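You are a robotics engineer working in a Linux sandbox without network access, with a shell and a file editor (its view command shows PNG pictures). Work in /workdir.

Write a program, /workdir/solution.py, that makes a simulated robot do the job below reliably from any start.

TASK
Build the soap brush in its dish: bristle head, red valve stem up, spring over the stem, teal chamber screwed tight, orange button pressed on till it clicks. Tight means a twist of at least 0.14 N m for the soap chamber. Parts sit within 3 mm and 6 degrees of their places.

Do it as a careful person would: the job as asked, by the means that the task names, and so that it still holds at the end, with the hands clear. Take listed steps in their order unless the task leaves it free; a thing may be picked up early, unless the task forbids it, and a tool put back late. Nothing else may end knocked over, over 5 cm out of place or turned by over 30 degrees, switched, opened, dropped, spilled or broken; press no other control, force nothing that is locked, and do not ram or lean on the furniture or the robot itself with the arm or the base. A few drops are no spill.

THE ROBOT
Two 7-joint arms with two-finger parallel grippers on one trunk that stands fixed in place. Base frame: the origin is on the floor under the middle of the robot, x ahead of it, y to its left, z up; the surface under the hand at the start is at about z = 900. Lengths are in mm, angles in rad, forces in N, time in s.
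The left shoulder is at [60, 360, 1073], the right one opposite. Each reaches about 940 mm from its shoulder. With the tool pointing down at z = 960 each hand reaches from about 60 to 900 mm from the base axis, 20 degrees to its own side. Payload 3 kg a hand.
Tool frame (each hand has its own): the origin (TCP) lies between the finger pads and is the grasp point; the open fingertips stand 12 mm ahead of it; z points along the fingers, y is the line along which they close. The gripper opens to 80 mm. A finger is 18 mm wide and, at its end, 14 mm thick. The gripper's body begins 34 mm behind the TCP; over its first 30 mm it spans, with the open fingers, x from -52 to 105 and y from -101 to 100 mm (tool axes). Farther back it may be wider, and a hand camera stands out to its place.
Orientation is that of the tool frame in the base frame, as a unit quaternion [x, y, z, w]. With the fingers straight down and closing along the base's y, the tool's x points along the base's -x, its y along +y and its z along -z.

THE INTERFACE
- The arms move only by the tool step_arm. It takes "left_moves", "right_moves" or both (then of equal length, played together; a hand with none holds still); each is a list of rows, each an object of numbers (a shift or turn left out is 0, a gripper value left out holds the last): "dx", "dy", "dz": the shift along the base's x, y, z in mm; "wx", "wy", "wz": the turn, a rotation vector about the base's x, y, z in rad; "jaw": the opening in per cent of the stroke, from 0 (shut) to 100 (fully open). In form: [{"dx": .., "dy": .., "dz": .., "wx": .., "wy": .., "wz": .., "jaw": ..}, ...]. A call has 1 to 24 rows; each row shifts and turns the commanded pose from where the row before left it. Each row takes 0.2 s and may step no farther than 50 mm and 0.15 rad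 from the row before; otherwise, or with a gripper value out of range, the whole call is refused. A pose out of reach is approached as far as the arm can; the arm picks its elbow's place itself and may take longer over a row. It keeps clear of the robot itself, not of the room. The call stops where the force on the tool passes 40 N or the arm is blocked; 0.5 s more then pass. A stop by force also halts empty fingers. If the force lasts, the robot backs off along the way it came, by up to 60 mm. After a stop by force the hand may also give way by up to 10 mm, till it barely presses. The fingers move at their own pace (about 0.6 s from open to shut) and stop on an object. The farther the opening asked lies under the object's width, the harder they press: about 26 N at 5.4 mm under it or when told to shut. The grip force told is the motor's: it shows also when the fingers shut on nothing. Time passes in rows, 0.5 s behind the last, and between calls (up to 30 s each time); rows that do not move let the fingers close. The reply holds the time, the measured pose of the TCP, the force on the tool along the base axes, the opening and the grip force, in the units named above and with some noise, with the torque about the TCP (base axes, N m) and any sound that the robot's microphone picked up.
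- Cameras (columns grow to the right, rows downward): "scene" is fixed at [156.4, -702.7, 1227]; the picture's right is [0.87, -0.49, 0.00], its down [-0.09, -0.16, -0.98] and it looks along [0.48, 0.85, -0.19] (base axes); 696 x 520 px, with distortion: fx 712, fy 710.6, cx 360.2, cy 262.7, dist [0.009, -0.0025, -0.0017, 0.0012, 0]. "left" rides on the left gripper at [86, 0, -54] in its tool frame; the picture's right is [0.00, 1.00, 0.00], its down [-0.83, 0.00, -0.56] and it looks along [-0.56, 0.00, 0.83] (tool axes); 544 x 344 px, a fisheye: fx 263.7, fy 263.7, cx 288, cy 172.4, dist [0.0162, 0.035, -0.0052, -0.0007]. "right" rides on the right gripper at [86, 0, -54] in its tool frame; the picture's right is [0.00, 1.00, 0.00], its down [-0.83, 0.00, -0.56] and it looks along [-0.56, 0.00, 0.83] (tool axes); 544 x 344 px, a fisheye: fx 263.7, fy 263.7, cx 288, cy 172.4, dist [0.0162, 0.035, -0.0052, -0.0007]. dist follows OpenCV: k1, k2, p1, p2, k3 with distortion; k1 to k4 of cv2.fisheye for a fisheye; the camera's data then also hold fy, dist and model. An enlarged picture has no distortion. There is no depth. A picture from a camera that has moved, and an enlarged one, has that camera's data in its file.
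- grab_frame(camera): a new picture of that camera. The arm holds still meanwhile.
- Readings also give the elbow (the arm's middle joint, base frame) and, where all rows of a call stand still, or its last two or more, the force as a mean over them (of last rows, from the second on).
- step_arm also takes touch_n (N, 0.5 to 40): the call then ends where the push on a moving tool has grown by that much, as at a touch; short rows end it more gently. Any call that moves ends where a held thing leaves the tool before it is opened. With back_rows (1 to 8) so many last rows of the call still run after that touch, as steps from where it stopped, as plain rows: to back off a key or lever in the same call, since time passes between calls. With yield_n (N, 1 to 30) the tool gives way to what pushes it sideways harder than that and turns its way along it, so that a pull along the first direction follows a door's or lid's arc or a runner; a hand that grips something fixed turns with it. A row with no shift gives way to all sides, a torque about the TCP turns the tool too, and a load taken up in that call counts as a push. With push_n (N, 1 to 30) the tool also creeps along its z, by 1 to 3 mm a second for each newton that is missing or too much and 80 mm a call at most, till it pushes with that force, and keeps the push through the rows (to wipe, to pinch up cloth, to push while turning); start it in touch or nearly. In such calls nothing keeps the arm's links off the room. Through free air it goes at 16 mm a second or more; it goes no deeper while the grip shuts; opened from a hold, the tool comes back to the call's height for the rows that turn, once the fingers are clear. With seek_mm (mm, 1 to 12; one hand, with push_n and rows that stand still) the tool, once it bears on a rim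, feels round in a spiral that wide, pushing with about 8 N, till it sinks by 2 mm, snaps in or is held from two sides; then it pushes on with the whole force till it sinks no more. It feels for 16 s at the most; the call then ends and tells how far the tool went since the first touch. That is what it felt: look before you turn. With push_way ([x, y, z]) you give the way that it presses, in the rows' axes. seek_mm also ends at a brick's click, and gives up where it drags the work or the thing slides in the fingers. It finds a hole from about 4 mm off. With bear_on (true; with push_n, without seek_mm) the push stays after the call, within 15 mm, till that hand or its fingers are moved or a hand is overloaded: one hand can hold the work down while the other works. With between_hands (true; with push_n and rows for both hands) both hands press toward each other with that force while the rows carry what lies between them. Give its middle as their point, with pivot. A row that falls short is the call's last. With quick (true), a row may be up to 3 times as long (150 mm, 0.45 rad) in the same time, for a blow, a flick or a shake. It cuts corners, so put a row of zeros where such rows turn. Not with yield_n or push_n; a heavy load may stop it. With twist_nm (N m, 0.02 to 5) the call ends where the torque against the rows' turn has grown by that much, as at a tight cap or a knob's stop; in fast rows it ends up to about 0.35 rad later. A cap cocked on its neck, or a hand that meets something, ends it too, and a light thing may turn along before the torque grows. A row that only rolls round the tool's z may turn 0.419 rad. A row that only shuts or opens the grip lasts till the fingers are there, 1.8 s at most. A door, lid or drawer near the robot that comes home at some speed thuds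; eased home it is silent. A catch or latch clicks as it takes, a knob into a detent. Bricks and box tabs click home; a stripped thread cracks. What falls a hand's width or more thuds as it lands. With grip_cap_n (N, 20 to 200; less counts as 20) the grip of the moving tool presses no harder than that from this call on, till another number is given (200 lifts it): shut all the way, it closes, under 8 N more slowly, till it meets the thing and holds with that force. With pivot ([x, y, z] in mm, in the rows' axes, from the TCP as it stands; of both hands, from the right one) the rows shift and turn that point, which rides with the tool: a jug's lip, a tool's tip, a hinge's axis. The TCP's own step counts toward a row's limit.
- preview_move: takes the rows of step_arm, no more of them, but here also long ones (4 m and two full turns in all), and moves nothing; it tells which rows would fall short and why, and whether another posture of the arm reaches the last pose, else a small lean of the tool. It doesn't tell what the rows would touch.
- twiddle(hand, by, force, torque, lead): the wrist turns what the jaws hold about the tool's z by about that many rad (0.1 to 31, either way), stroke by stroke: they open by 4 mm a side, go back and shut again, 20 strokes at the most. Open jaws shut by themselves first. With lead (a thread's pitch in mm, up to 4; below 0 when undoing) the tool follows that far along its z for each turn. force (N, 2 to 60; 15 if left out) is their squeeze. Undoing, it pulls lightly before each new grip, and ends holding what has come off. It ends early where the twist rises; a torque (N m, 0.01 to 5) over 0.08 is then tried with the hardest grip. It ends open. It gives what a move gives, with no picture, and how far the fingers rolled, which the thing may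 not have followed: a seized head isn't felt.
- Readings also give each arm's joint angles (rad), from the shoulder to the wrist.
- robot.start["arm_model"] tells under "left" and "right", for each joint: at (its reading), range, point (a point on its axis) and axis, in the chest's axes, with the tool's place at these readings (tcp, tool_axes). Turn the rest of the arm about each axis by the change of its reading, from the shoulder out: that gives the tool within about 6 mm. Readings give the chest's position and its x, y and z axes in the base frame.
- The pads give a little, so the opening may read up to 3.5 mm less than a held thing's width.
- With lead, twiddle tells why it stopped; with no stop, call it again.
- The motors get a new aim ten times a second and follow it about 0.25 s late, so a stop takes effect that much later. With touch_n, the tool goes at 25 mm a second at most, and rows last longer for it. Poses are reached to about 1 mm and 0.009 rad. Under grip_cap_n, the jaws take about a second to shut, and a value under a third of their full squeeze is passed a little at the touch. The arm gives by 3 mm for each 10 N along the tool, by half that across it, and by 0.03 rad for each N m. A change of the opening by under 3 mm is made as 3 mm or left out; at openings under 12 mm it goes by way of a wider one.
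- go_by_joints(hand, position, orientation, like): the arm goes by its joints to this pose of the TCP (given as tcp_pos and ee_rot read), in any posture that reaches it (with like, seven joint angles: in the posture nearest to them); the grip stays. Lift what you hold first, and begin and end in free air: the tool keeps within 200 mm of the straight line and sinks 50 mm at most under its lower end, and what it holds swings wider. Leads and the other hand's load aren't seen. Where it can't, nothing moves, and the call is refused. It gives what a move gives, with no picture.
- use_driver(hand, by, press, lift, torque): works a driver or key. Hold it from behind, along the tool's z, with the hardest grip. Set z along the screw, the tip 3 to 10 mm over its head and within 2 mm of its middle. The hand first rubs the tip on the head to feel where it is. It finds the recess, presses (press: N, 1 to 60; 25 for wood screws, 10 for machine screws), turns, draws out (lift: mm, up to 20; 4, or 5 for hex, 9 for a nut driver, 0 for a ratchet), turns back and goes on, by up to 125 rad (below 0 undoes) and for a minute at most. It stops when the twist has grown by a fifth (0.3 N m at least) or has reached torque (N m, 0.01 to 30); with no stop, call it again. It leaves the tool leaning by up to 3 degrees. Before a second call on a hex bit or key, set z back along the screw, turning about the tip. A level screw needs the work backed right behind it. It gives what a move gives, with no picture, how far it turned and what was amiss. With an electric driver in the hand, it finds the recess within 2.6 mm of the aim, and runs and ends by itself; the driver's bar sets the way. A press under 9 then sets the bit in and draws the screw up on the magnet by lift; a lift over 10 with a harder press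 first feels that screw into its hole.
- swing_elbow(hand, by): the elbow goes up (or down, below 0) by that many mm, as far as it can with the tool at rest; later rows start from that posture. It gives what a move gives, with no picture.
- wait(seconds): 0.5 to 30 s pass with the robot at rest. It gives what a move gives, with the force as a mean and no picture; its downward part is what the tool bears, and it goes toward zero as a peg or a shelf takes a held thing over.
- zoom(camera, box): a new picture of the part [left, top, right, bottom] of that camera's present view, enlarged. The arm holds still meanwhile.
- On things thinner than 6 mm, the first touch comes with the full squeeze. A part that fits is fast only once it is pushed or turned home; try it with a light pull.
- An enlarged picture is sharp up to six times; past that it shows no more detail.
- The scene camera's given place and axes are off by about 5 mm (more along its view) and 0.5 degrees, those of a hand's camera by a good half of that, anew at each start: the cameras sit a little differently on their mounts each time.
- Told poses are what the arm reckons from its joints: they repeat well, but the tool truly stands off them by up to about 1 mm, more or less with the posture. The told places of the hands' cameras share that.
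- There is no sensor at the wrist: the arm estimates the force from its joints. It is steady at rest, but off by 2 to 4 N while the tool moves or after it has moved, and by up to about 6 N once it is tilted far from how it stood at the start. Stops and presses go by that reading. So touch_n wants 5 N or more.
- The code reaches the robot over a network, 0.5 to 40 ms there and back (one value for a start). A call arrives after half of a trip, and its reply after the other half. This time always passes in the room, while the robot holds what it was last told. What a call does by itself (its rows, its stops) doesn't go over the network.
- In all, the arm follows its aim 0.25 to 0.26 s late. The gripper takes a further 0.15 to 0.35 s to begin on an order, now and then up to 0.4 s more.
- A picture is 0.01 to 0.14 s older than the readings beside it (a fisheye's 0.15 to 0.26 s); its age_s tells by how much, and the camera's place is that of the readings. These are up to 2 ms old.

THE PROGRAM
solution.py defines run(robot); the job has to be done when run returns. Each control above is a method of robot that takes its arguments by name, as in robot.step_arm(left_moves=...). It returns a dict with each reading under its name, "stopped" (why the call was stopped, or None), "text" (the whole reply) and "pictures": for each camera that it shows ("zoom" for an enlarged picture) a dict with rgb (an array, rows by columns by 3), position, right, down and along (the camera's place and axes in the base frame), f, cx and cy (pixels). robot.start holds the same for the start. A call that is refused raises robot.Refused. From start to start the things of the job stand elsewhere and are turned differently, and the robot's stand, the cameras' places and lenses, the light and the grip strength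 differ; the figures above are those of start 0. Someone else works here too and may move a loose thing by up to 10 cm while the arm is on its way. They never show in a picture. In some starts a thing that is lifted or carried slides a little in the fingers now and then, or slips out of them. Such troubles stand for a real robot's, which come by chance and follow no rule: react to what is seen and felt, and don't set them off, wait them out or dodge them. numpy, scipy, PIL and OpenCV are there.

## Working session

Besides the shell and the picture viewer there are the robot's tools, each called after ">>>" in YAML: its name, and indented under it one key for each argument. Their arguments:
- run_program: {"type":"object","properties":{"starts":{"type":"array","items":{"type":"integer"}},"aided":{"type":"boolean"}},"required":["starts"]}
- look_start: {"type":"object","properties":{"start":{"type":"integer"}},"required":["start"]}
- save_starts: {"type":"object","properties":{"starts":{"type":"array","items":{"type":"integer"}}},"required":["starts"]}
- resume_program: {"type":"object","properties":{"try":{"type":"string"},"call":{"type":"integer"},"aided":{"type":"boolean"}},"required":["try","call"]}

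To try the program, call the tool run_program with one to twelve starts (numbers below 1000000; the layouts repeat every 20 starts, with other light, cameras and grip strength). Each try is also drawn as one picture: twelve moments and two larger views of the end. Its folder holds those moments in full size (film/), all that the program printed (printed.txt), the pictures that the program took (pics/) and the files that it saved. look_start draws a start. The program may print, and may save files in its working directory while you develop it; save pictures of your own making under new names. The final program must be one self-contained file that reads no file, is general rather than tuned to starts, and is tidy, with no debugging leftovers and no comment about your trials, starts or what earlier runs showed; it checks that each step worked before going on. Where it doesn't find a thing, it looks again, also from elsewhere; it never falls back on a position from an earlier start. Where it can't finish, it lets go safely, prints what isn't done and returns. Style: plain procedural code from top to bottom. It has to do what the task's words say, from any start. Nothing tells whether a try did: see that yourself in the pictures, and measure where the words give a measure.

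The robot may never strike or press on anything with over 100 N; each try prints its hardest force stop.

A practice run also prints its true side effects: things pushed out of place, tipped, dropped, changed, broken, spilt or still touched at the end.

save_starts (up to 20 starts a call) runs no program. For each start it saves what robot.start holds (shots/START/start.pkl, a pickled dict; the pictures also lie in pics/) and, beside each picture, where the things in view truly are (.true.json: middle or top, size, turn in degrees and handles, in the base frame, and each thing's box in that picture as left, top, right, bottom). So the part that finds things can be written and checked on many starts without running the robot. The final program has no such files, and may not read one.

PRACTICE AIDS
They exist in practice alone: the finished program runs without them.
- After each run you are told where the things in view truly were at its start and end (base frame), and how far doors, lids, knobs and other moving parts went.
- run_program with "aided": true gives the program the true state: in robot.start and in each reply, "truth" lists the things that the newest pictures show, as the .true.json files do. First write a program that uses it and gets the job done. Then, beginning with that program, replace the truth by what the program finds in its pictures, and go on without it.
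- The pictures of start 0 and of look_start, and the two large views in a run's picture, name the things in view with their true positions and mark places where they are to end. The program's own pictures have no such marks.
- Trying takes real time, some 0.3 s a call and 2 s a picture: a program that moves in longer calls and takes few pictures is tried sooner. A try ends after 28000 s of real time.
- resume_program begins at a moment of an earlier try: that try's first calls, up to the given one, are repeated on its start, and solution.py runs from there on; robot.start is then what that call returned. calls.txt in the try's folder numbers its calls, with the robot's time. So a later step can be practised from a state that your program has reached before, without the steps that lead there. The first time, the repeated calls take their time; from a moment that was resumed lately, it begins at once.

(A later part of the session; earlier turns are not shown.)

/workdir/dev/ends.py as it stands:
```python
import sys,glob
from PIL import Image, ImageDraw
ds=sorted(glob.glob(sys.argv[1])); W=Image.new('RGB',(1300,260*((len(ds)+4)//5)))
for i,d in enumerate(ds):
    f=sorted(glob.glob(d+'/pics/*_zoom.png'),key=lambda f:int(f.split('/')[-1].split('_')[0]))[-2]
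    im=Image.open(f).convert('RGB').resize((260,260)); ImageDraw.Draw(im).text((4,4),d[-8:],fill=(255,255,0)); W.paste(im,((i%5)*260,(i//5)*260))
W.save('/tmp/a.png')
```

>>> run_program:
  starts: [218,219,220,221,222,223,224,225,226,227]
  aided: false

```text
start 218: the program ran to its end; ended at 278 s after 152 calls; force stops 0; side effects: none; picture: runs/055_start218/film.png
truly, at the start (base frame, mm): brush dish middle [694.0, 104.0, 908.0], turned -109.0 degrees; bristle head middle [795.0, 221.0, 923.0], turned 129.0 degrees; brush valve middle [608.0, -2.0, 922.0], turned 123.0 degrees; valve spring middle [817.0, -25.0, 912.0], turned 108.0 degrees; soap chamber middle [765.0, -101.0, 926.0], turned 58.0 degrees; push button middle [671.0, -2.0, 912.0], turned 86.0 degrees; mug of coffee middle [940.0, -335.0, 947.0], turned -120.0 degrees
truly, at the end (base frame, mm): brush dish middle [695.0, 104.0, 908.0], turned -111.0 degrees; bristle head middle [695.0, 104.0, 928.0], turned 69.0 degrees; brush valve middle [696.0, 104.0, 961.0], turned 86.0 degrees; valve spring middle [696.0, 105.0, 969.0], turned 87.0 degrees; soap chamber middle [695.0, 104.0, 965.0], turned 2.0 degrees; push button middle [695.0, 104.0, 997.0], turned 19.0 degrees; kitchen scale tare button middle [897.0, 70.0, 919.0], slid to -0.0 (shut 0.0, open 2.0); kitchen scale middle [980.0, 130.0, 909.0], turned -87.0 degrees; dish cloth middle [945.0, -123.0, 904.0], its own corners [[850.0, -28.0, 903.0], [851.0, -217.0, 904.0], [1039.0, -214.0, 903.0], [1037.0, -31.0, 903.0]], 100% lying open
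truly, parts that move: kitchen scale tare button slides from 0 (shut) to 2 (open) mm: -0 at the start, -0 to -0 on the way, -0 at the end; blender speed dial turns from 0 (shut) to 120 (open) degrees: 0 at the start, 0 to 0 on the way, 0 at the end; dial turns from 0 (shut) to 355 (open) degrees: 0 at the start, 0 to 0 on the way, 0 at the end; left crockery cupboard door turns from 0 (shut) to 100 (open) degrees: 0 at the start, 0 to 0 on the way, 0 at the end
The brush is built.

start 219: the program ran to its end; ended at 226 s after 142 calls; force stops 0; side effects: none; picture: runs/055_start219/film.png
truly, at the start (base frame, mm): brush dish middle [471.0, 9.0, 908.0], turned 141.0 degrees; bristle head middle [331.0, 78.0, 923.0], turned -165.0 degrees; brush valve middle [387.0, 161.0, 922.0], turned 83.0 degrees; valve spring middle [573.0, 70.0, 912.0], turned 120.0 degrees; soap chamber middle [596.0, -16.0, 926.0], turned -9.0 degrees; push button middle [525.0, -82.0, 912.0], turned -110.0 degrees; kitchen scale tare button middle [584.0, 189.0, 919.0], slid to -0.0 (shut 0.0, open 2.0); knob middle [750.0, 495.0, 1175.0], turned -45.0 degrees; kitchen scale middle [601.0, 290.0, 909.0], turned -42.0 degrees; blender lid middle [926.0, 247.0, 1262.0], turned -45.0 degrees; kitchen roll middle [750.0, 495.0, 1024.0], turned -45.0 degrees; blender jug middle [944.0, 230.0, 1153.0], turned -45.0 degrees; blender speed dial middle [861.0, 182.0, 985.0], turned to 0.0 degrees (shut 0.0, open 120.0); milk jug middle [799.0, 339.0, 950.0], turned -135.0 degrees; dish cloth middle [755.0, 86.0, 904.0], its own corners [[621.0, 86.0, 903.0], [755.0, -47.0, 904.0], [886.0, 89.0, 903.0], [755.0, 217.0, 903.0]], 100% lying open
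truly, at the end (base frame, mm): brush dish middle [471.0, 8.0, 908.0], turned 139.0 degrees; bristle head middle [472.0, 8.0, 928.0], turned 155.0 degrees; brush valve middle [472.0, 8.0, 961.0], turned 29.0 degrees; valve spring middle [471.0, 8.0, 969.0], turned 64.0 degrees; soap chamber middle [472.0, 8.0, 965.0], turned 41.0 degrees; push button middle [472.0, 8.0, 997.0], turned 148.0 degrees; kitchen scale tare button middle [584.0, 189.0, 919.0], slid to -0.0 (shut 0.0, open 2.0); dish cloth middle [755.0, 86.0, 904.0], its own corners [[621.0, 86.0, 903.0], [755.0, -47.0, 904.0], [886.0, 89.0, 903.0], [755.0, 217.0, 903.0]], 100% lying open; kitchen scale middle [601.0, 290.0, 909.0], turned -42.0 degrees
truly, parts that move: kitchen scale tare button slides from 0 (shut) to 2 (open) mm: -0 at the start, -0 to -0 on the way, -0 at the end; blender speed dial turns from 0 (shut) to 120 (open) degrees: 0 at the start, 0 to 0 on the way, 0 at the end; dial turns from 0 (shut) to 355 (open) degrees: 0 at the start, 0 to 0 on the way, 0 at the end
Trouble: the chamber is not where it was seen.
The brush is built.

start 220: the program ran to its end; ended at 263 s after 160 calls; force stops 0; side effects: none; picture: runs/055_start220/film.png
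truly, at the start (base frame, mm): brush dish middle [576.0, -16.0, 908.0], turned -64.0 degrees; bristle head middle [632.0, 106.0, 923.0], turned 133.0 degrees; brush valve middle [748.0, 152.0, 922.0], turned 114.0 degrees; valve spring middle [586.0, -98.0, 912.0], turned -167.0 degrees; soap chamber middle [645.0, -176.0, 926.0], turned -9.0 degrees; push button middle [690.0, -31.0, 912.0], turned 59.0 degrees
truly, at the end (base frame, mm): brush dish middle [576.0, -16.0, 908.0], turned -66.0 degrees; bristle head middle [577.0, -15.0, 928.0], turned 76.0 degrees; brush valve middle [576.0, -15.0, 961.0], turned 48.0 degrees; valve spring middle [576.0, -16.0, 969.0], turned 153.0 degrees; soap chamber middle [577.0, -15.0, 965.0], turned -62.0 degrees; push button middle [577.0, -15.0, 997.0], turned 49.0 degrees; kitchen scale tare button middle [797.0, -30.0, 919.0], slid to -0.0 (shut 0.0, open 2.0); kitchen scale middle [880.0, 30.0, 909.0], turned -87.0 degrees; dish cloth middle [845.0, -223.0, 904.0], its own corners [[750.0, -128.0, 903.0], [751.0, -317.0, 904.0], [939.0, -314.0, 903.0], [937.0, -131.0, 903.0]], 100% lying open
truly, parts that move: kitchen scale tare button slides from 0 (shut) to 2 (open) mm: -0 at the start, -0 to -0 on the way, -0 at the end; blender speed dial turns from 0 (shut) to 120 (open) degrees: 0 at the start, 0 to 0 on the way, 0 at the end; left crockery cupboard door turns from 0 (shut) to 100 (open) degrees: 0 at the start, 0 to 0 on the way, 0 at the end; dial turns from 0 (shut) to 355 (open) degrees: 0 at the start, 0 to 0 on the way, 0 at the end
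The brush is built.

start 221: the program ran to its end; ended at 231 s after 148 calls; force stops 0; side effects: none; picture: runs/055_start221/film.png
truly, at the start (base frame, mm): brush dish middle [434.0, 65.0, 908.0], turned 136.0 degrees; bristle head middle [352.0, 139.0, 923.0], turned -10.0 degrees; brush valve middle [528.0, 94.0, 922.0], turned -121.0 degrees; valve spring middle [609.0, 5.0, 912.0], turned -18.0 degrees; soap chamber middle [539.0, -137.0, 926.0], turned -112.0 degrees; push button middle [510.0, -23.0, 912.0], turned 55.0 degrees; kitchen scale middle [601.0, 219.0, 909.0], turned -42.0 degrees; kitchen scale tare button middle [584.0, 119.0, 919.0], slid to -0.0 (shut 0.0, open 2.0); mug of coffee middle [902.0, -138.0, 947.0], turned -75.0 degrees; dish cloth middle [755.0, 16.0, 904.0], its own corners [[621.0, 16.0, 903.0], [755.0, -117.0, 904.0], [886.0, 18.0, 903.0], [754.0, 146.0, 903.0]], 100% lying open; kitchen roll middle [749.0, 425.0, 1024.0], turned -45.0 degrees; dial middle [955.0, -21.0, 948.0], turned to 0.0 degrees (shut 0.0, open 355.0)
truly, at the end (base frame, mm): brush dish middle [434.0, 65.0, 908.0], turned 134.0 degrees; bristle head middle [434.0, 64.0, 928.0], turned -59.0 degrees; brush valve middle [434.0, 64.0, 961.0], turned -177.0 degrees; valve spring middle [434.0, 64.0, 969.0], turned -101.0 degrees; soap chamber middle [434.0, 64.0, 965.0], turned -86.0 degrees; push button middle [434.0, 64.0, 997.0], turned 105.0 degrees; kitchen scale tare button middle [584.0, 119.0, 919.0], slid to -0.0 (shut 0.0, open 2.0); kitchen scale middle [601.0, 219.0, 909.0], turned -42.0 degrees; dish cloth middle [755.0, 16.0, 904.0], its own corners [[621.0, 16.0, 903.0], [755.0, -117.0, 904.0], [886.0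, 18.0, 903.0], [754.0, 146.0, 903.0]], 100% lying open
truly, parts that move: kitchen scale tare button slides from 0 (shut) to 2 (open) mm: -0 at the start, -0 to -0 on the way, -0 at the end; dial turns from 0 (shut) to 355 (open) degrees: 0 at the start, 0 to 0 on the way, 0 at the end; blender speed dial turns from 0 (shut) to 120 (open) degrees: 0 at the start, 0 to 0 on the way, 0 at the end; left crockery cupboard door turns from 0 (shut) to 100 (open) degrees: 0 at the start, 0 to 0 on the way, 0 at the end
The brush is built.

start 222: the program ran to its end; ended at 262 s after 155 calls; force stops 0; side effects: none; picture: runs/055_start222/film.png
truly, at the start (base frame, mm): brush dish middle [692.0, 137.0, 908.0], turned -71.0 degrees; bristle head middle [704.0, 0.0, 923.0], turned -30.0 degrees; brush valve middle [597.0, 73.0, 922.0], turned -56.0 degrees; valve spring middle [631.0, 19.0, 912.0], turned -157.0 degrees; soap chamber middle [683.0, -107.0, 926.0], turned -115.0 degrees; push button middle [808.0, -56.0, 912.0], turned -1.0 degrees; dish cloth middle [945.0, -123.0, 904.0], its own corners [[850.0, -28.0, 903.0], [851.0, -217.0, 904.0], [1039.0, -214.0, 903.0], [1037.0, -31.0, 903.0]], 100% lying open; mug of coffee middle [940.0, -335.0, 947.0], turned -120.0 degrees; kitchen scale tare button middle [897.0, 70.0, 919.0], slid to -0.0 (shut 0.0, open 2.0)
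truly, at the end (base frame, mm): brush dish middle [693.0, 137.0, 908.0], turned -73.0 degrees; bristle head middle [693.0, 137.0, 928.0], turned -61.0 degrees; brush valve middle [693.0, 137.0, 961.0], turned -84.0 degrees; valve spring middle [692.0, 136.0, 969.0], turned -124.0 degrees; soap chamber middle [693.0, 137.0, 965.0], turned 156.0 degrees; push button middle [693.0, 137.0, 997.0], turned 15.0 degrees; kitchen scale tare button middle [897.0, 70.0, 919.0], slid to -0.0 (shut 0.0, open 2.0); kitchen scale middle [980.0, 130.0, 909.0], turned -87.0 degrees; dish cloth middle [945.0, -123.0, 904.0], its own corners [[850.0, -28.0, 903.0], [851.0, -217.0, 904.0], [1039.0, -214.0, 903.0], [1037.0, -31.0, 903.0]], 100% lying open
truly, parts that move: kitchen scale tare button slides from 0 (shut) to 2 (open) mm: -0 at the start, -0 to -0 on the way, -0 at the end; blender speed dial turns from 0 (shut) to 120 (open) degrees: 0 at the start, 0 to 0 on the way, 0 at the end; left crockery cupboard door turns from 0 (shut) to 100 (open) degrees: 0 at the start, 0 to 0 on the way, 0 at the end; dial turns from 0 (shut) to 355 (open) degrees: 0 at the start, 0 to 0 on the way, 0 at the end
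The brush is built.

start 223: the program ran to its end; ended at 288 s after 175 calls; force stops 0; side effects: none; picture: runs/055_start223/film.png
truly, at the start (base frame, mm): brush dish middle [448.0, 20.0, 908.0], turned -54.0 degrees; bristle head middle [614.0, -89.0, 923.0], turned -88.0 degrees; brush valve middle [493.0, 191.0, 922.0], turned -67.0 degrees; valve spring middle [575.0, -18.0, 912.0], turned 74.0 degrees; soap chamber middle [515.0, -62.0, 926.0], turned 52.0 degrees; push button middle [542.0, 126.0, 912.0], turned 45.0 degrees; kitchen scale middle [636.0, 255.0, 909.0], turned -42.0 degrees; kitchen scale tare button middle [620.0, 154.0, 919.0], slid to -0.0 (shut 0.0, open 2.0); kitchen roll middle [785.0, 460.0, 1024.0], turned -45.0 degrees; mug of coffee middle [937.0, -102.0, 947.0], turned -75.0 degrees; dish cloth middle [790.0, 51.0, 904.0], its own corners [[656.0, 51.0, 903.0], [790.0, -82.0, 904.0], [922.0, 54.0, 903.0], [790.0, 182.0, 903.0]], 100% lying open; milk jug middle [834.0, 304.0, 950.0], turned -135.0 degrees
truly, at the end (base frame, mm): brush dish middle [448.0, 20.0, 908.0], turned -55.0 degrees; bristle head middle [447.0, 22.0, 928.0], turned -113.0 degrees; brush valve middle [447.0, 21.0, 961.0], turned -118.0 degrees; valve spring middle [448.0, 22.0, 969.0], turned 87.0 degrees; soap chamber middle [447.0, 22.0, 965.0], turned -5.0 degrees; push button middle [447.0, 22.0, 997.0], turned 15.0 degrees; kitchen scale tare button middle [620.0, 154.0, 919.0], slid to -0.0 (shut 0.0, open 2.0); kitchen scale middle [636.0, 255.0, 909.0], turned -42.0 degrees; dish cloth middle [790.0, 51.0, 904.0], its own corners [[656.0, 51.0, 903.0], [790.0, -82.0, 904.0], [922.0, 54.0, 903.0], [790.0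, 182.0, 903.0]], 100% lying open
truly, parts that move: kitchen scale tare button slides from 0 (shut) to 2 (open) mm: -0 at the start, -0 to -0 on the way, -0 at the end; blender speed dial turns from 0 (shut) to 120 (open) degrees: 0 at the start, 0 to 0 on the way, 0 at the end; dial turns from 0 (shut) to 355 (open) degrees: 0 at the start, 0 to 0 on the way, 0 at the end; left crockery cupboard door turns from 0 (shut) to 100 (open) degrees: 0 at the start, 0 to 0 on the way, 0 at the end
Trouble: the chamber is not where it was seen.
The brush is built.

start 224: the program ran to its end; ended at 283 s after 176 calls; force stops 0; side effects: none; picture: runs/055_start224/film.png
truly, at the start (base frame, mm): brush dish middle [593.0, -14.0, 908.0], turned -180.0 degrees; bristle head middle [622.0, 183.0, 923.0], turned 93.0 degrees; brush valve middle [558.0, 102.0, 922.0], turned -37.0 degrees; valve spring middle [741.0, 46.0, 912.0], turned -91.0 degrees; soap chamber middle [739.0, -112.0, 926.0], turned 14.0 degrees; push button middle [627.0, 89.0, 912.0], turned -140.0 degrees; kitchen scale tare button middle [847.0, 21.0, 919.0], slid to -0.0 (shut 0.0, open 2.0)
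truly, at the end (base frame, mm): brush dish middle [593.0, -14.0, 908.0], turned 179.0 degrees; bristle head middle [594.0, -13.0, 928.0], turned 26.0 degrees; brush valve middle [593.0, -13.0, 961.0], turned -85.0 degrees; valve spring middle [592.0, -13.0, 969.0], turned 176.0 degrees; soap chamber middle [594.0, -13.0, 965.0], turned -46.0 degrees; push button middle [594.0, -14.0, 998.0], turned -131.0 degrees; kitchen scale tare button middle [847.0, 21.0, 919.0], slid to -0.0 (shut 0.0, open 2.0); dish cloth middle [895.0, -172.0, 904.0], its own corners [[800.0, -78.0, 903.0], [801.0, -267.0, 904.0], [989.0, -264.0, 903.0], [987.0, -80.0, 903.0]], 100% lying open; kitchen scale middle [930.0, 80.0, 909.0], turned -87.0 degrees
truly, parts that move: kitchen scale tare button slides from 0 (shut) to 2 (open) mm: -0 at the start, -0 to -0 on the way, -0 at the end; blender speed dial turns from 0 (shut) to 120 (open) degrees: 0 at the start, 0 to 0 on the way, 0 at the end; dial turns from 0 (shut) to 355 (open) degrees: 0 at the start, 0 to 0 on the way, 0 at the end; left crockery cupboard door turns from 0 (shut) to 100 (open) degrees: 0 at the start, 0 to 0 on the way, 0 at the end
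Trouble: the head slipped out of the fingers.
The brush is built.

start 225: the program ran to its end; ended at 278 s after 176 calls; force stops 0; side effects: none; picture: runs/055_start225/film.png
truly, at the start (base frame, mm): brush dish middle [392.0, 21.0, 908.0], turned -114.0 degrees; bristle head middle [615.0, -84.0, 923.0], turned 119.0 degrees; brush valve middle [540.0, 4.0, 922.0], turned 78.0 degrees; valve spring middle [488.0, 83.0, 912.0], turned 30.0 degrees; soap chamber middle [501.0, -68.0, 926.0], turned 152.0 degrees; push button middle [541.0, -134.0, 912.0], turned 50.0 degrees; kitchen scale middle [601.0, 219.0, 909.0], turned -42.0 degrees; kitchen scale tare button middle [584.0, 118.0, 919.0], slid to -0.0 (shut 0.0, open 2.0); kitchen roll middle [750.0, 424.0, 1024.0], turned -45.0 degrees; mug of coffee middle [902.0, -138.0, 947.0], turned -75.0 degrees; dish cloth middle [755.0, 16.0, 904.0], its own corners [[621.0, 16.0, 903.0], [755.0, -118.0, 904.0], [886.0, 18.0, 903.0], [755.0, 146.0, 903.0]], 100% lying open; milk jug middle [799.0, 269.0, 950.0], turned -135.0 degrees; kitchen roll stand middle [750.0, 424.0, 1037.0], turned -45.0 degrees; blender lid middle [926.0, 177.0, 1262.0], turned -45.0 degrees; blender speed dial middle [861.0, 111.0, 985.0], turned to 0.0 degrees (shut 0.0, open 120.0)
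truly, at the end (base frame, mm): brush dish middle [392.0, 21.0, 908.0], turned -116.0 degrees; bristle head middle [392.0, 22.0, 928.0], turned 96.0 degrees; brush valve middle [392.0, 23.0, 961.0], turned 41.0 degrees; valve spring middle [392.0, 22.0, 969.0], turned -46.0 degrees; soap chamber middle [392.0, 22.0, 965.0], turned 104.0 degrees; push button middle [392.0, 22.0, 997.0], turned 71.0 degrees; kitchen scale tare button middle [584.0, 118.0, 919.0], slid to -0.0 (shut 0.0, open 2.0); kitchen scale middle [601.0, 219.0, 909.0], turned -42.0 degrees; kitchen roll middle [750.0, 424.0, 1024.0], turned -45.0 degrees; dish cloth middle [755.0, 16.0, 904.0], its own corners [[621.0, 16.0, 903.0], [755.0, -118.0, 904.0], [886.0, 18.0, 903.0], [755.0, 146.0, 903.0]], 100% lying open
truly, parts that move: kitchen scale tare button slides from 0 (shut) to 2 (open) mm: -0 at the start, -0 to -0 on the way, -0 at the end; blender speed dial turns from 0 (shut) to 120 (open) degrees: 0 at the start, 0 to 0 on the way, 0 at the end; left crockery cupboard door turns from 0 (shut) to 100 (open) degrees: 0 at the start, 0 to 0 on the way, 0 at the end
Trouble: the chamber slipped out of the fingers.
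Trouble: the fingers did not close on the button.
The brush is built.

start 226: the program ran to its end; ended at 298 s after 168 calls; force stops 0; side effects: none; picture: runs/055_start226/film.png
truly, at the start (base frame, mm): brush dish middle [497.0, 75.0, 908.0], turned -36.0 degrees; bristle head middle [534.0, 189.0, 923.0], turned -133.0 degrees; brush valve middle [528.0, -39.0, 922.0], turned -73.0 degrees; valve spring middle [441.0, 19.0, 912.0], turned -42.0 degrees; soap chamber middle [585.0, -81.0, 926.0], turned 72.0 degrees; push button middle [701.0, 4.0, 912.0], turned 42.0 degrees; kitchen scale tare button middle [655.0, 189.0, 919.0], slid to -0.0 (shut 0.0, open 2.0); kitchen scale middle [672.0, 290.0, 909.0], turned -42.0 degrees; knob middle [820.0, 495.0, 1175.0], turned -45.0 degrees; kitchen roll middle [820.0, 495.0, 1024.0], turned -45.0 degrees; dish cloth middle [825.0, 86.0, 904.0], its own corners [[692.0, 86.0, 903.0], [826.0, -47.0, 904.0], [957.0, 89.0, 903.0], [825.0, 217.0, 903.0]], 100% lying open; milk jug middle [870.0, 339.0, 950.0], turned -135.0 degrees; blender speed dial middle [931.0, 182.0, 985.0], turned to 0.0 degrees (shut 0.0, open 120.0)
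truly, at the end (base frame, mm): brush dish middle [498.0, 75.0, 908.0], turned -37.0 degrees; bristle head middle [497.0, 75.0, 928.0], turned 175.0 degrees; brush valve middle [497.0, 75.0, 961.0], turned -105.0 degrees; valve spring middle [497.0, 75.0, 969.0], turned -88.0 degrees; soap chamber middle [497.0, 75.0, 965.0], turned 52.0 degrees; push button middle [497.0, 75.0, 998.0], turned 42.0 degrees; kitchen scale tare button middle [655.0, 189.0, 919.0], slid to -0.0 (shut 0.0, open 2.0); kitchen scale middle [672.0, 290.0, 909.0], turned -42.0 degrees; dish cloth middle [825.0, 86.0, 904.0], its own corners [[692.0, 86.0, 903.0], [826.0, -47.0, 904.0], [957.0, 89.0, 903.0], [825.0, 217.0, 903.0]], 100% lying open
truly, parts that move: kitchen scale tare button slides from 0 (shut) to 2 (open) mm: -0 at the start, -0 to -0 on the way, -0 at the end; blender speed dial turns from 0 (shut) to 120 (open) degrees: 0 at the start, 0 to 0 on the way, 0 at the end; left crockery cupboard door turns from 0 (shut) to 100 (open) degrees: 0 at the start, 0 to 0 on the way, 0 at the end; dial turns from 0 (shut) to 355 (open) degrees: 0 at the start, 0 to 0 on the way, 0 at the end
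Trouble: the fingers did not close on the spring.
The brush is built.

start 227: the program ran to its end; ended at 766 s after 318 calls; force stops 0; side effects: sb head on the floor; picture: runs/055_start227/film.png
truly, at the start (base frame, mm): brush dish middle [416.0, -70.0, 908.0], turned 63.0 degrees; bristle head middle [365.0, 55.0, 923.0], turned -175.0 degrees; brush valve middle [376.0, 163.0, 922.0], turned -7.0 degrees; valve spring middle [607.0, -131.0, 912.0], turned 65.0 degrees; soap chamber middle [558.0, -81.0, 926.0], turned 155.0 degrees; push button middle [508.0, -8.0, 912.0], turned -30.0 degrees; knob middle [749.0, 425.0, 1175.0], turned -45.0 degrees; kitchen scale middle [601.0, 219.0, 909.0], turned -42.0 degrees; kitchen scale tare button middle [584.0, 119.0, 919.0], slid to -0.0 (shut 0.0, open 2.0); kitchen roll middle [749.0, 425.0, 1024.0], turned -45.0 degrees; milk jug middle [799.0, 269.0, 950.0], turned -135.0 degrees; blender jug middle [944.0, 159.0, 1153.0], turned -45.0 degrees; blender speed dial middle [861.0, 112.0, 985.0], turned to 0.0 degrees (shut 0.0, open 120.0); kitchen roll stand middle [749.0, 425.0, 1037.0], turned -45.0 degrees; dish cloth middle [755.0, 16.0, 904.0], its own corners [[621.0, 16.0, 903.0], [755.0, -117.0, 904.0], [886.0, 18.0, 903.0], [754.0, 146.0, 903.0]], 100% lying open; blender middle [926.0, 177.0, 975.0], turned -45.0 degrees
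truly, at the end (base frame, mm): brush dish middle [416.0, -70.0, 908.0], turned 63.0 degrees; bristle head middle [358.0, -74.0, 27.0], turned 24.0 degrees; brush valve middle [376.0, 163.0, 922.0], turned -7.0 degrees; valve spring middle [607.0, -131.0, 912.0], turned 65.0 degrees; soap chamber middle [558.0, -81.0, 926.0], turned 155.0 degrees; push button middle [508.0, -8.0, 912.0], turned -30.0 degrees; mug of coffee middle [902.0, -138.0, 947.0], turned -75.0 degrees; dish cloth middle [755.0, 16.0, 904.0], its own corners [[621.0, 16.0, 903.0], [755.0, -117.0, 904.0], [886.0, 18.0, 903.0], [754.0, 146.0, 903.0]], 100% lying open; dial middle [955.0, -21.0, 948.0], turned to 0.0 degrees (shut 0.0, open 355.0); kitchen timer middle [955.0, -21.0, 917.0], turned -45.0 degrees; blender speed dial middle [861.0, 112.0, 985.0], turned to 0.0 degrees (shut 0.0, open 120.0); blender jug middle [944.0, 159.0, 1153.0], turned -45.0 degrees; knob middle [749.0, 425.0, 1175.0], turned -45.0 degrees; kitchen scale tare button middle [584.0, 119.0, 919.0], slid to -0.0 (shut 0.0, open 2.0); blender middle [926.0, 177.0, 975.0], turned -45.0 degrees; kitchen roll middle [749.0, 425.0, 1024.0], turned -45.0 degrees
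truly, parts that move: kitchen scale tare button slides from 0 (shut) to 2 (open) mm: -0 at the start, -0 to -0 on the way, -0 at the end; blender speed dial turns from 0 (shut) to 120 (open) degrees: 0 at the start, 0 to 0 on the way, 0 at the end; dial turns from 0 (shut) to 355 (open) degrees: 0 at the start, 0 to 0 on the way, 0 at the end
Trouble: the head slipped out of the fingers.
Trouble: the head is not where it was seen.
Trouble: the head is not where it was seen.
Trouble: no hand can get at the head.
Trouble: no hand can get at the head.
Trouble: no hand can get at the head.
Trouble: no hand can get at the head.
Trouble: no hand can get at the head.
Trouble: no hand can get at the head.
Not done: head not in place, valve not in place, spring not in place, chamber not in place, button not in place, chamber not tight, button not clicked.
```

```bash
cd /workdir && cmp solution.py dev/main.py && echo same && ls runs/055_start227 && cat runs/055_start227/printed.txt && cat runs/055_start227/calls.txt | head -80
```

```text
same
calls.txt
film
film.png
pics
printed.txt
solution.py
Trouble: the head slipped out of the fingers.
Trouble: the head is not where it was seen.
Trouble: the head is not where it was seen.
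Trouble: no hand can get at the head.
Trouble: no hand can get at the head.
Trouble: no hand can get at the head.
Trouble: no hand can get at the head.
Trouble: no hand can get at the head.
Trouble: no hand can get at the head.
Not done: head not in place, valve not in place, spring not in place, chamber not in place, button not in place, chamber not tight, button not clicked.
1 2.1 s step_arm
2 4.7 s step_arm
3 4.7 s zoom
4 6.6 s zoom
5 7.3 s zoom
6 8.4 s zoom
7 9.3 s zoom
8 10.0 s zoom
9 11.0 s zoom
10 11.2 s zoom
11 11.3 s zoom
12 11.5 s zoom
13 11.7 s zoom
14 11.8 s zoom
15 12.1 s zoom
16 15.5 s step_arm
17 15.5 s zoom
18 15.7 s zoom
19 15.8 s zoom
20 16.0 s zoom
21 16.2 s zoom
22 16.4 s zoom
23 16.5 s zoom
24 16.7 s zoom
25 21.9 s step_arm
26 21.9 s zoom
27 25.3 s step_arm
28 25.4 s zoom
29 28.8 s step_arm
30 28.8 s zoom
31 33.3 s step_arm
32 34.2 s step_arm
33 34.2 s zoom
34 35.5 s step_arm
35 37.8 s step_arm
36 39.5 s step_arm
37 41.2 s step_arm
38 43.1 s step_arm
39 43.1 s zoom
40 44.8 s step_arm
41 47.7 s step_arm
42 47.7 s zoom
43 49.1 s zoom
44 49.7 s zoom
45 50.3 s zoom
46 51.3 s zoom
47 52.1 s zoom
48 52.9 s zoom
49 56.2 s zoom
50 57.3 s zoom
51 59.6 s zoom
52 60.4 s zoom
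53 65.2 s zoom
54 66.0 s zoom
55 71.1 s step_arm
56 71.1 s zoom
57 71.7 s zoom
58 72.2 s zoom
59 72.7 s zoom
60 74.5 s zoom
61 75.1 s zoom
62 75.7 s zoom
63 76.7 s zoom
64 79.0 s zoom
65 79.9 s zoom
66 80.2 s zoom
67 81.0 s zoom
68 81.1 s zoom
69 86.7 s step_arm
70 86.7 s zoom
71 88.5 s zoom
72 89.2 s zoom
73 90.0 s zoom
74 91.1 s zoom
75 93.5 s zoom
76 94.9 s zoom
77 96.8 s zoom
78 98.6 s zoom
79 103.2 s zoom
80 107.4 s zoom
```

```bash
cd /workdir && python3 dev/ends.py 'runs/055_start*' && ls -la /tmp/a.png && ls runs | tail -15
```

```text
-rw-r--r-- 1 agent agent 860681 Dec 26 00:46 /tmp/a.png
052_start215
052_start216
052_start217
053_start211
054_start216
055_start218
055_start219
055_start220
055_start221
055_start222
055_start223
055_start224
055_start225
055_start226
055_start227
```

View /workdir/runs/055_start227/film.png

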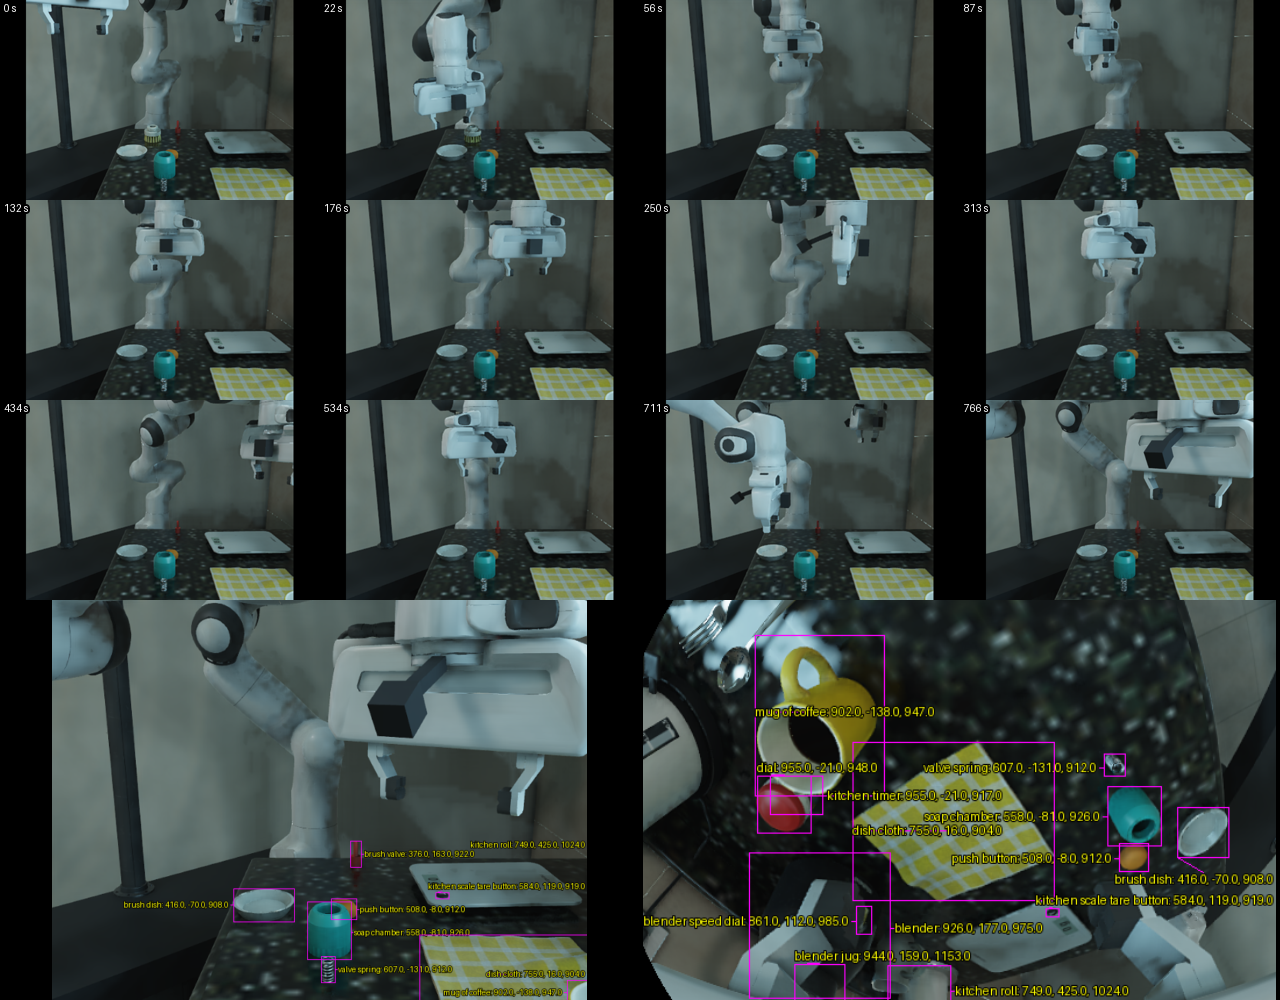

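View /tmp/a.png

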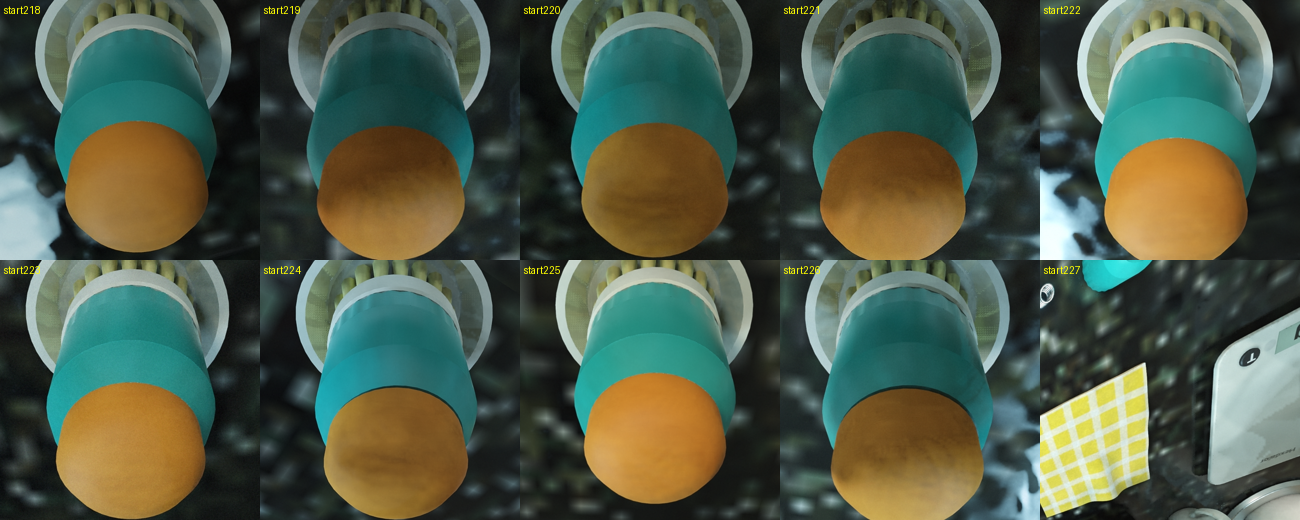

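```bash
cd /workdir && ls runs/055_start227/pics | head -100 | tr '\n' ' '; echo; ls runs/055_start227/film
```

```text
000_left.json 000_left.png 000_right.json 000_right.png 000_scene.json 000_scene.png 003_zoom.json 003_zoom.png 004_zoom.json 004_zoom.png 006_zoom.json 006_zoom.png 007_zoom.json 007_zoom.png 008_zoom.json 008_zoom.png 009_zoom.json 009_zoom.png 010_zoom.json 010_zoom.png 011_zoom.json 011_zoom.png 012_zoom.json 012_zoom.png 013_zoom.json 013_zoom.png 014_zoom.json 014_zoom.png 016_zoom.json 016_zoom.png 017_zoom.json 017_zoom.png 019_zoom.json 019_zoom.png 020_zoom.json 020_zoom.png 021_zoom.json 021_zoom.png 022_zoom.json 022_zoom.png 023_zoom.json 023_zoom.png 024_zoom.json 024_zoom.png 025_zoom.json 025_zoom.png 026_zoom.json 026_zoom.png 030_zoom.json 030_zoom.png 032_zoom.json 032_zoom.png 035_zoom.json 035_zoom.png 039_zoom.json 039_zoom.png 046_zoom.json 046_zoom.png 050_zoom.json 050_zoom.png 051_zoom.json 051_zoom.png 052_zoom.json 052_zoom.png 053_zoom.json 053_zoom.png 055_zoom.json 055_zoom.png 056_zoom.json 056_zoom.png 057_zoom.json 057_zoom.png 058_zoom.json 058_zoom.png 060_zoom.json 060_zoom.png 061_zoom.json 061_zoom.png 062_zoom.json 062_zoom.png 063_zoom.json 063_zoom.png 065_zoom.json 065_zoom.png 068_zoom.json 068_zoom.png 069_zoom.json 069_zoom.png 070_zoom.json 070_zoom.png 071_zoom.json 071_zoom.png 072_zoom.json 072_zoom.png 073_zoom.json 073_zoom.png 074_zoom.json 074_zoom.png 075_zoom.json 075_zoom.png 
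00_0s.png
01_22s.png
02_56s.png
03_87s.png
04_132s.png
05_176s.png
06_250s.png
07_313s.png
08_434s.png
09_534s.png
10_711s.png
11_766s.png
```

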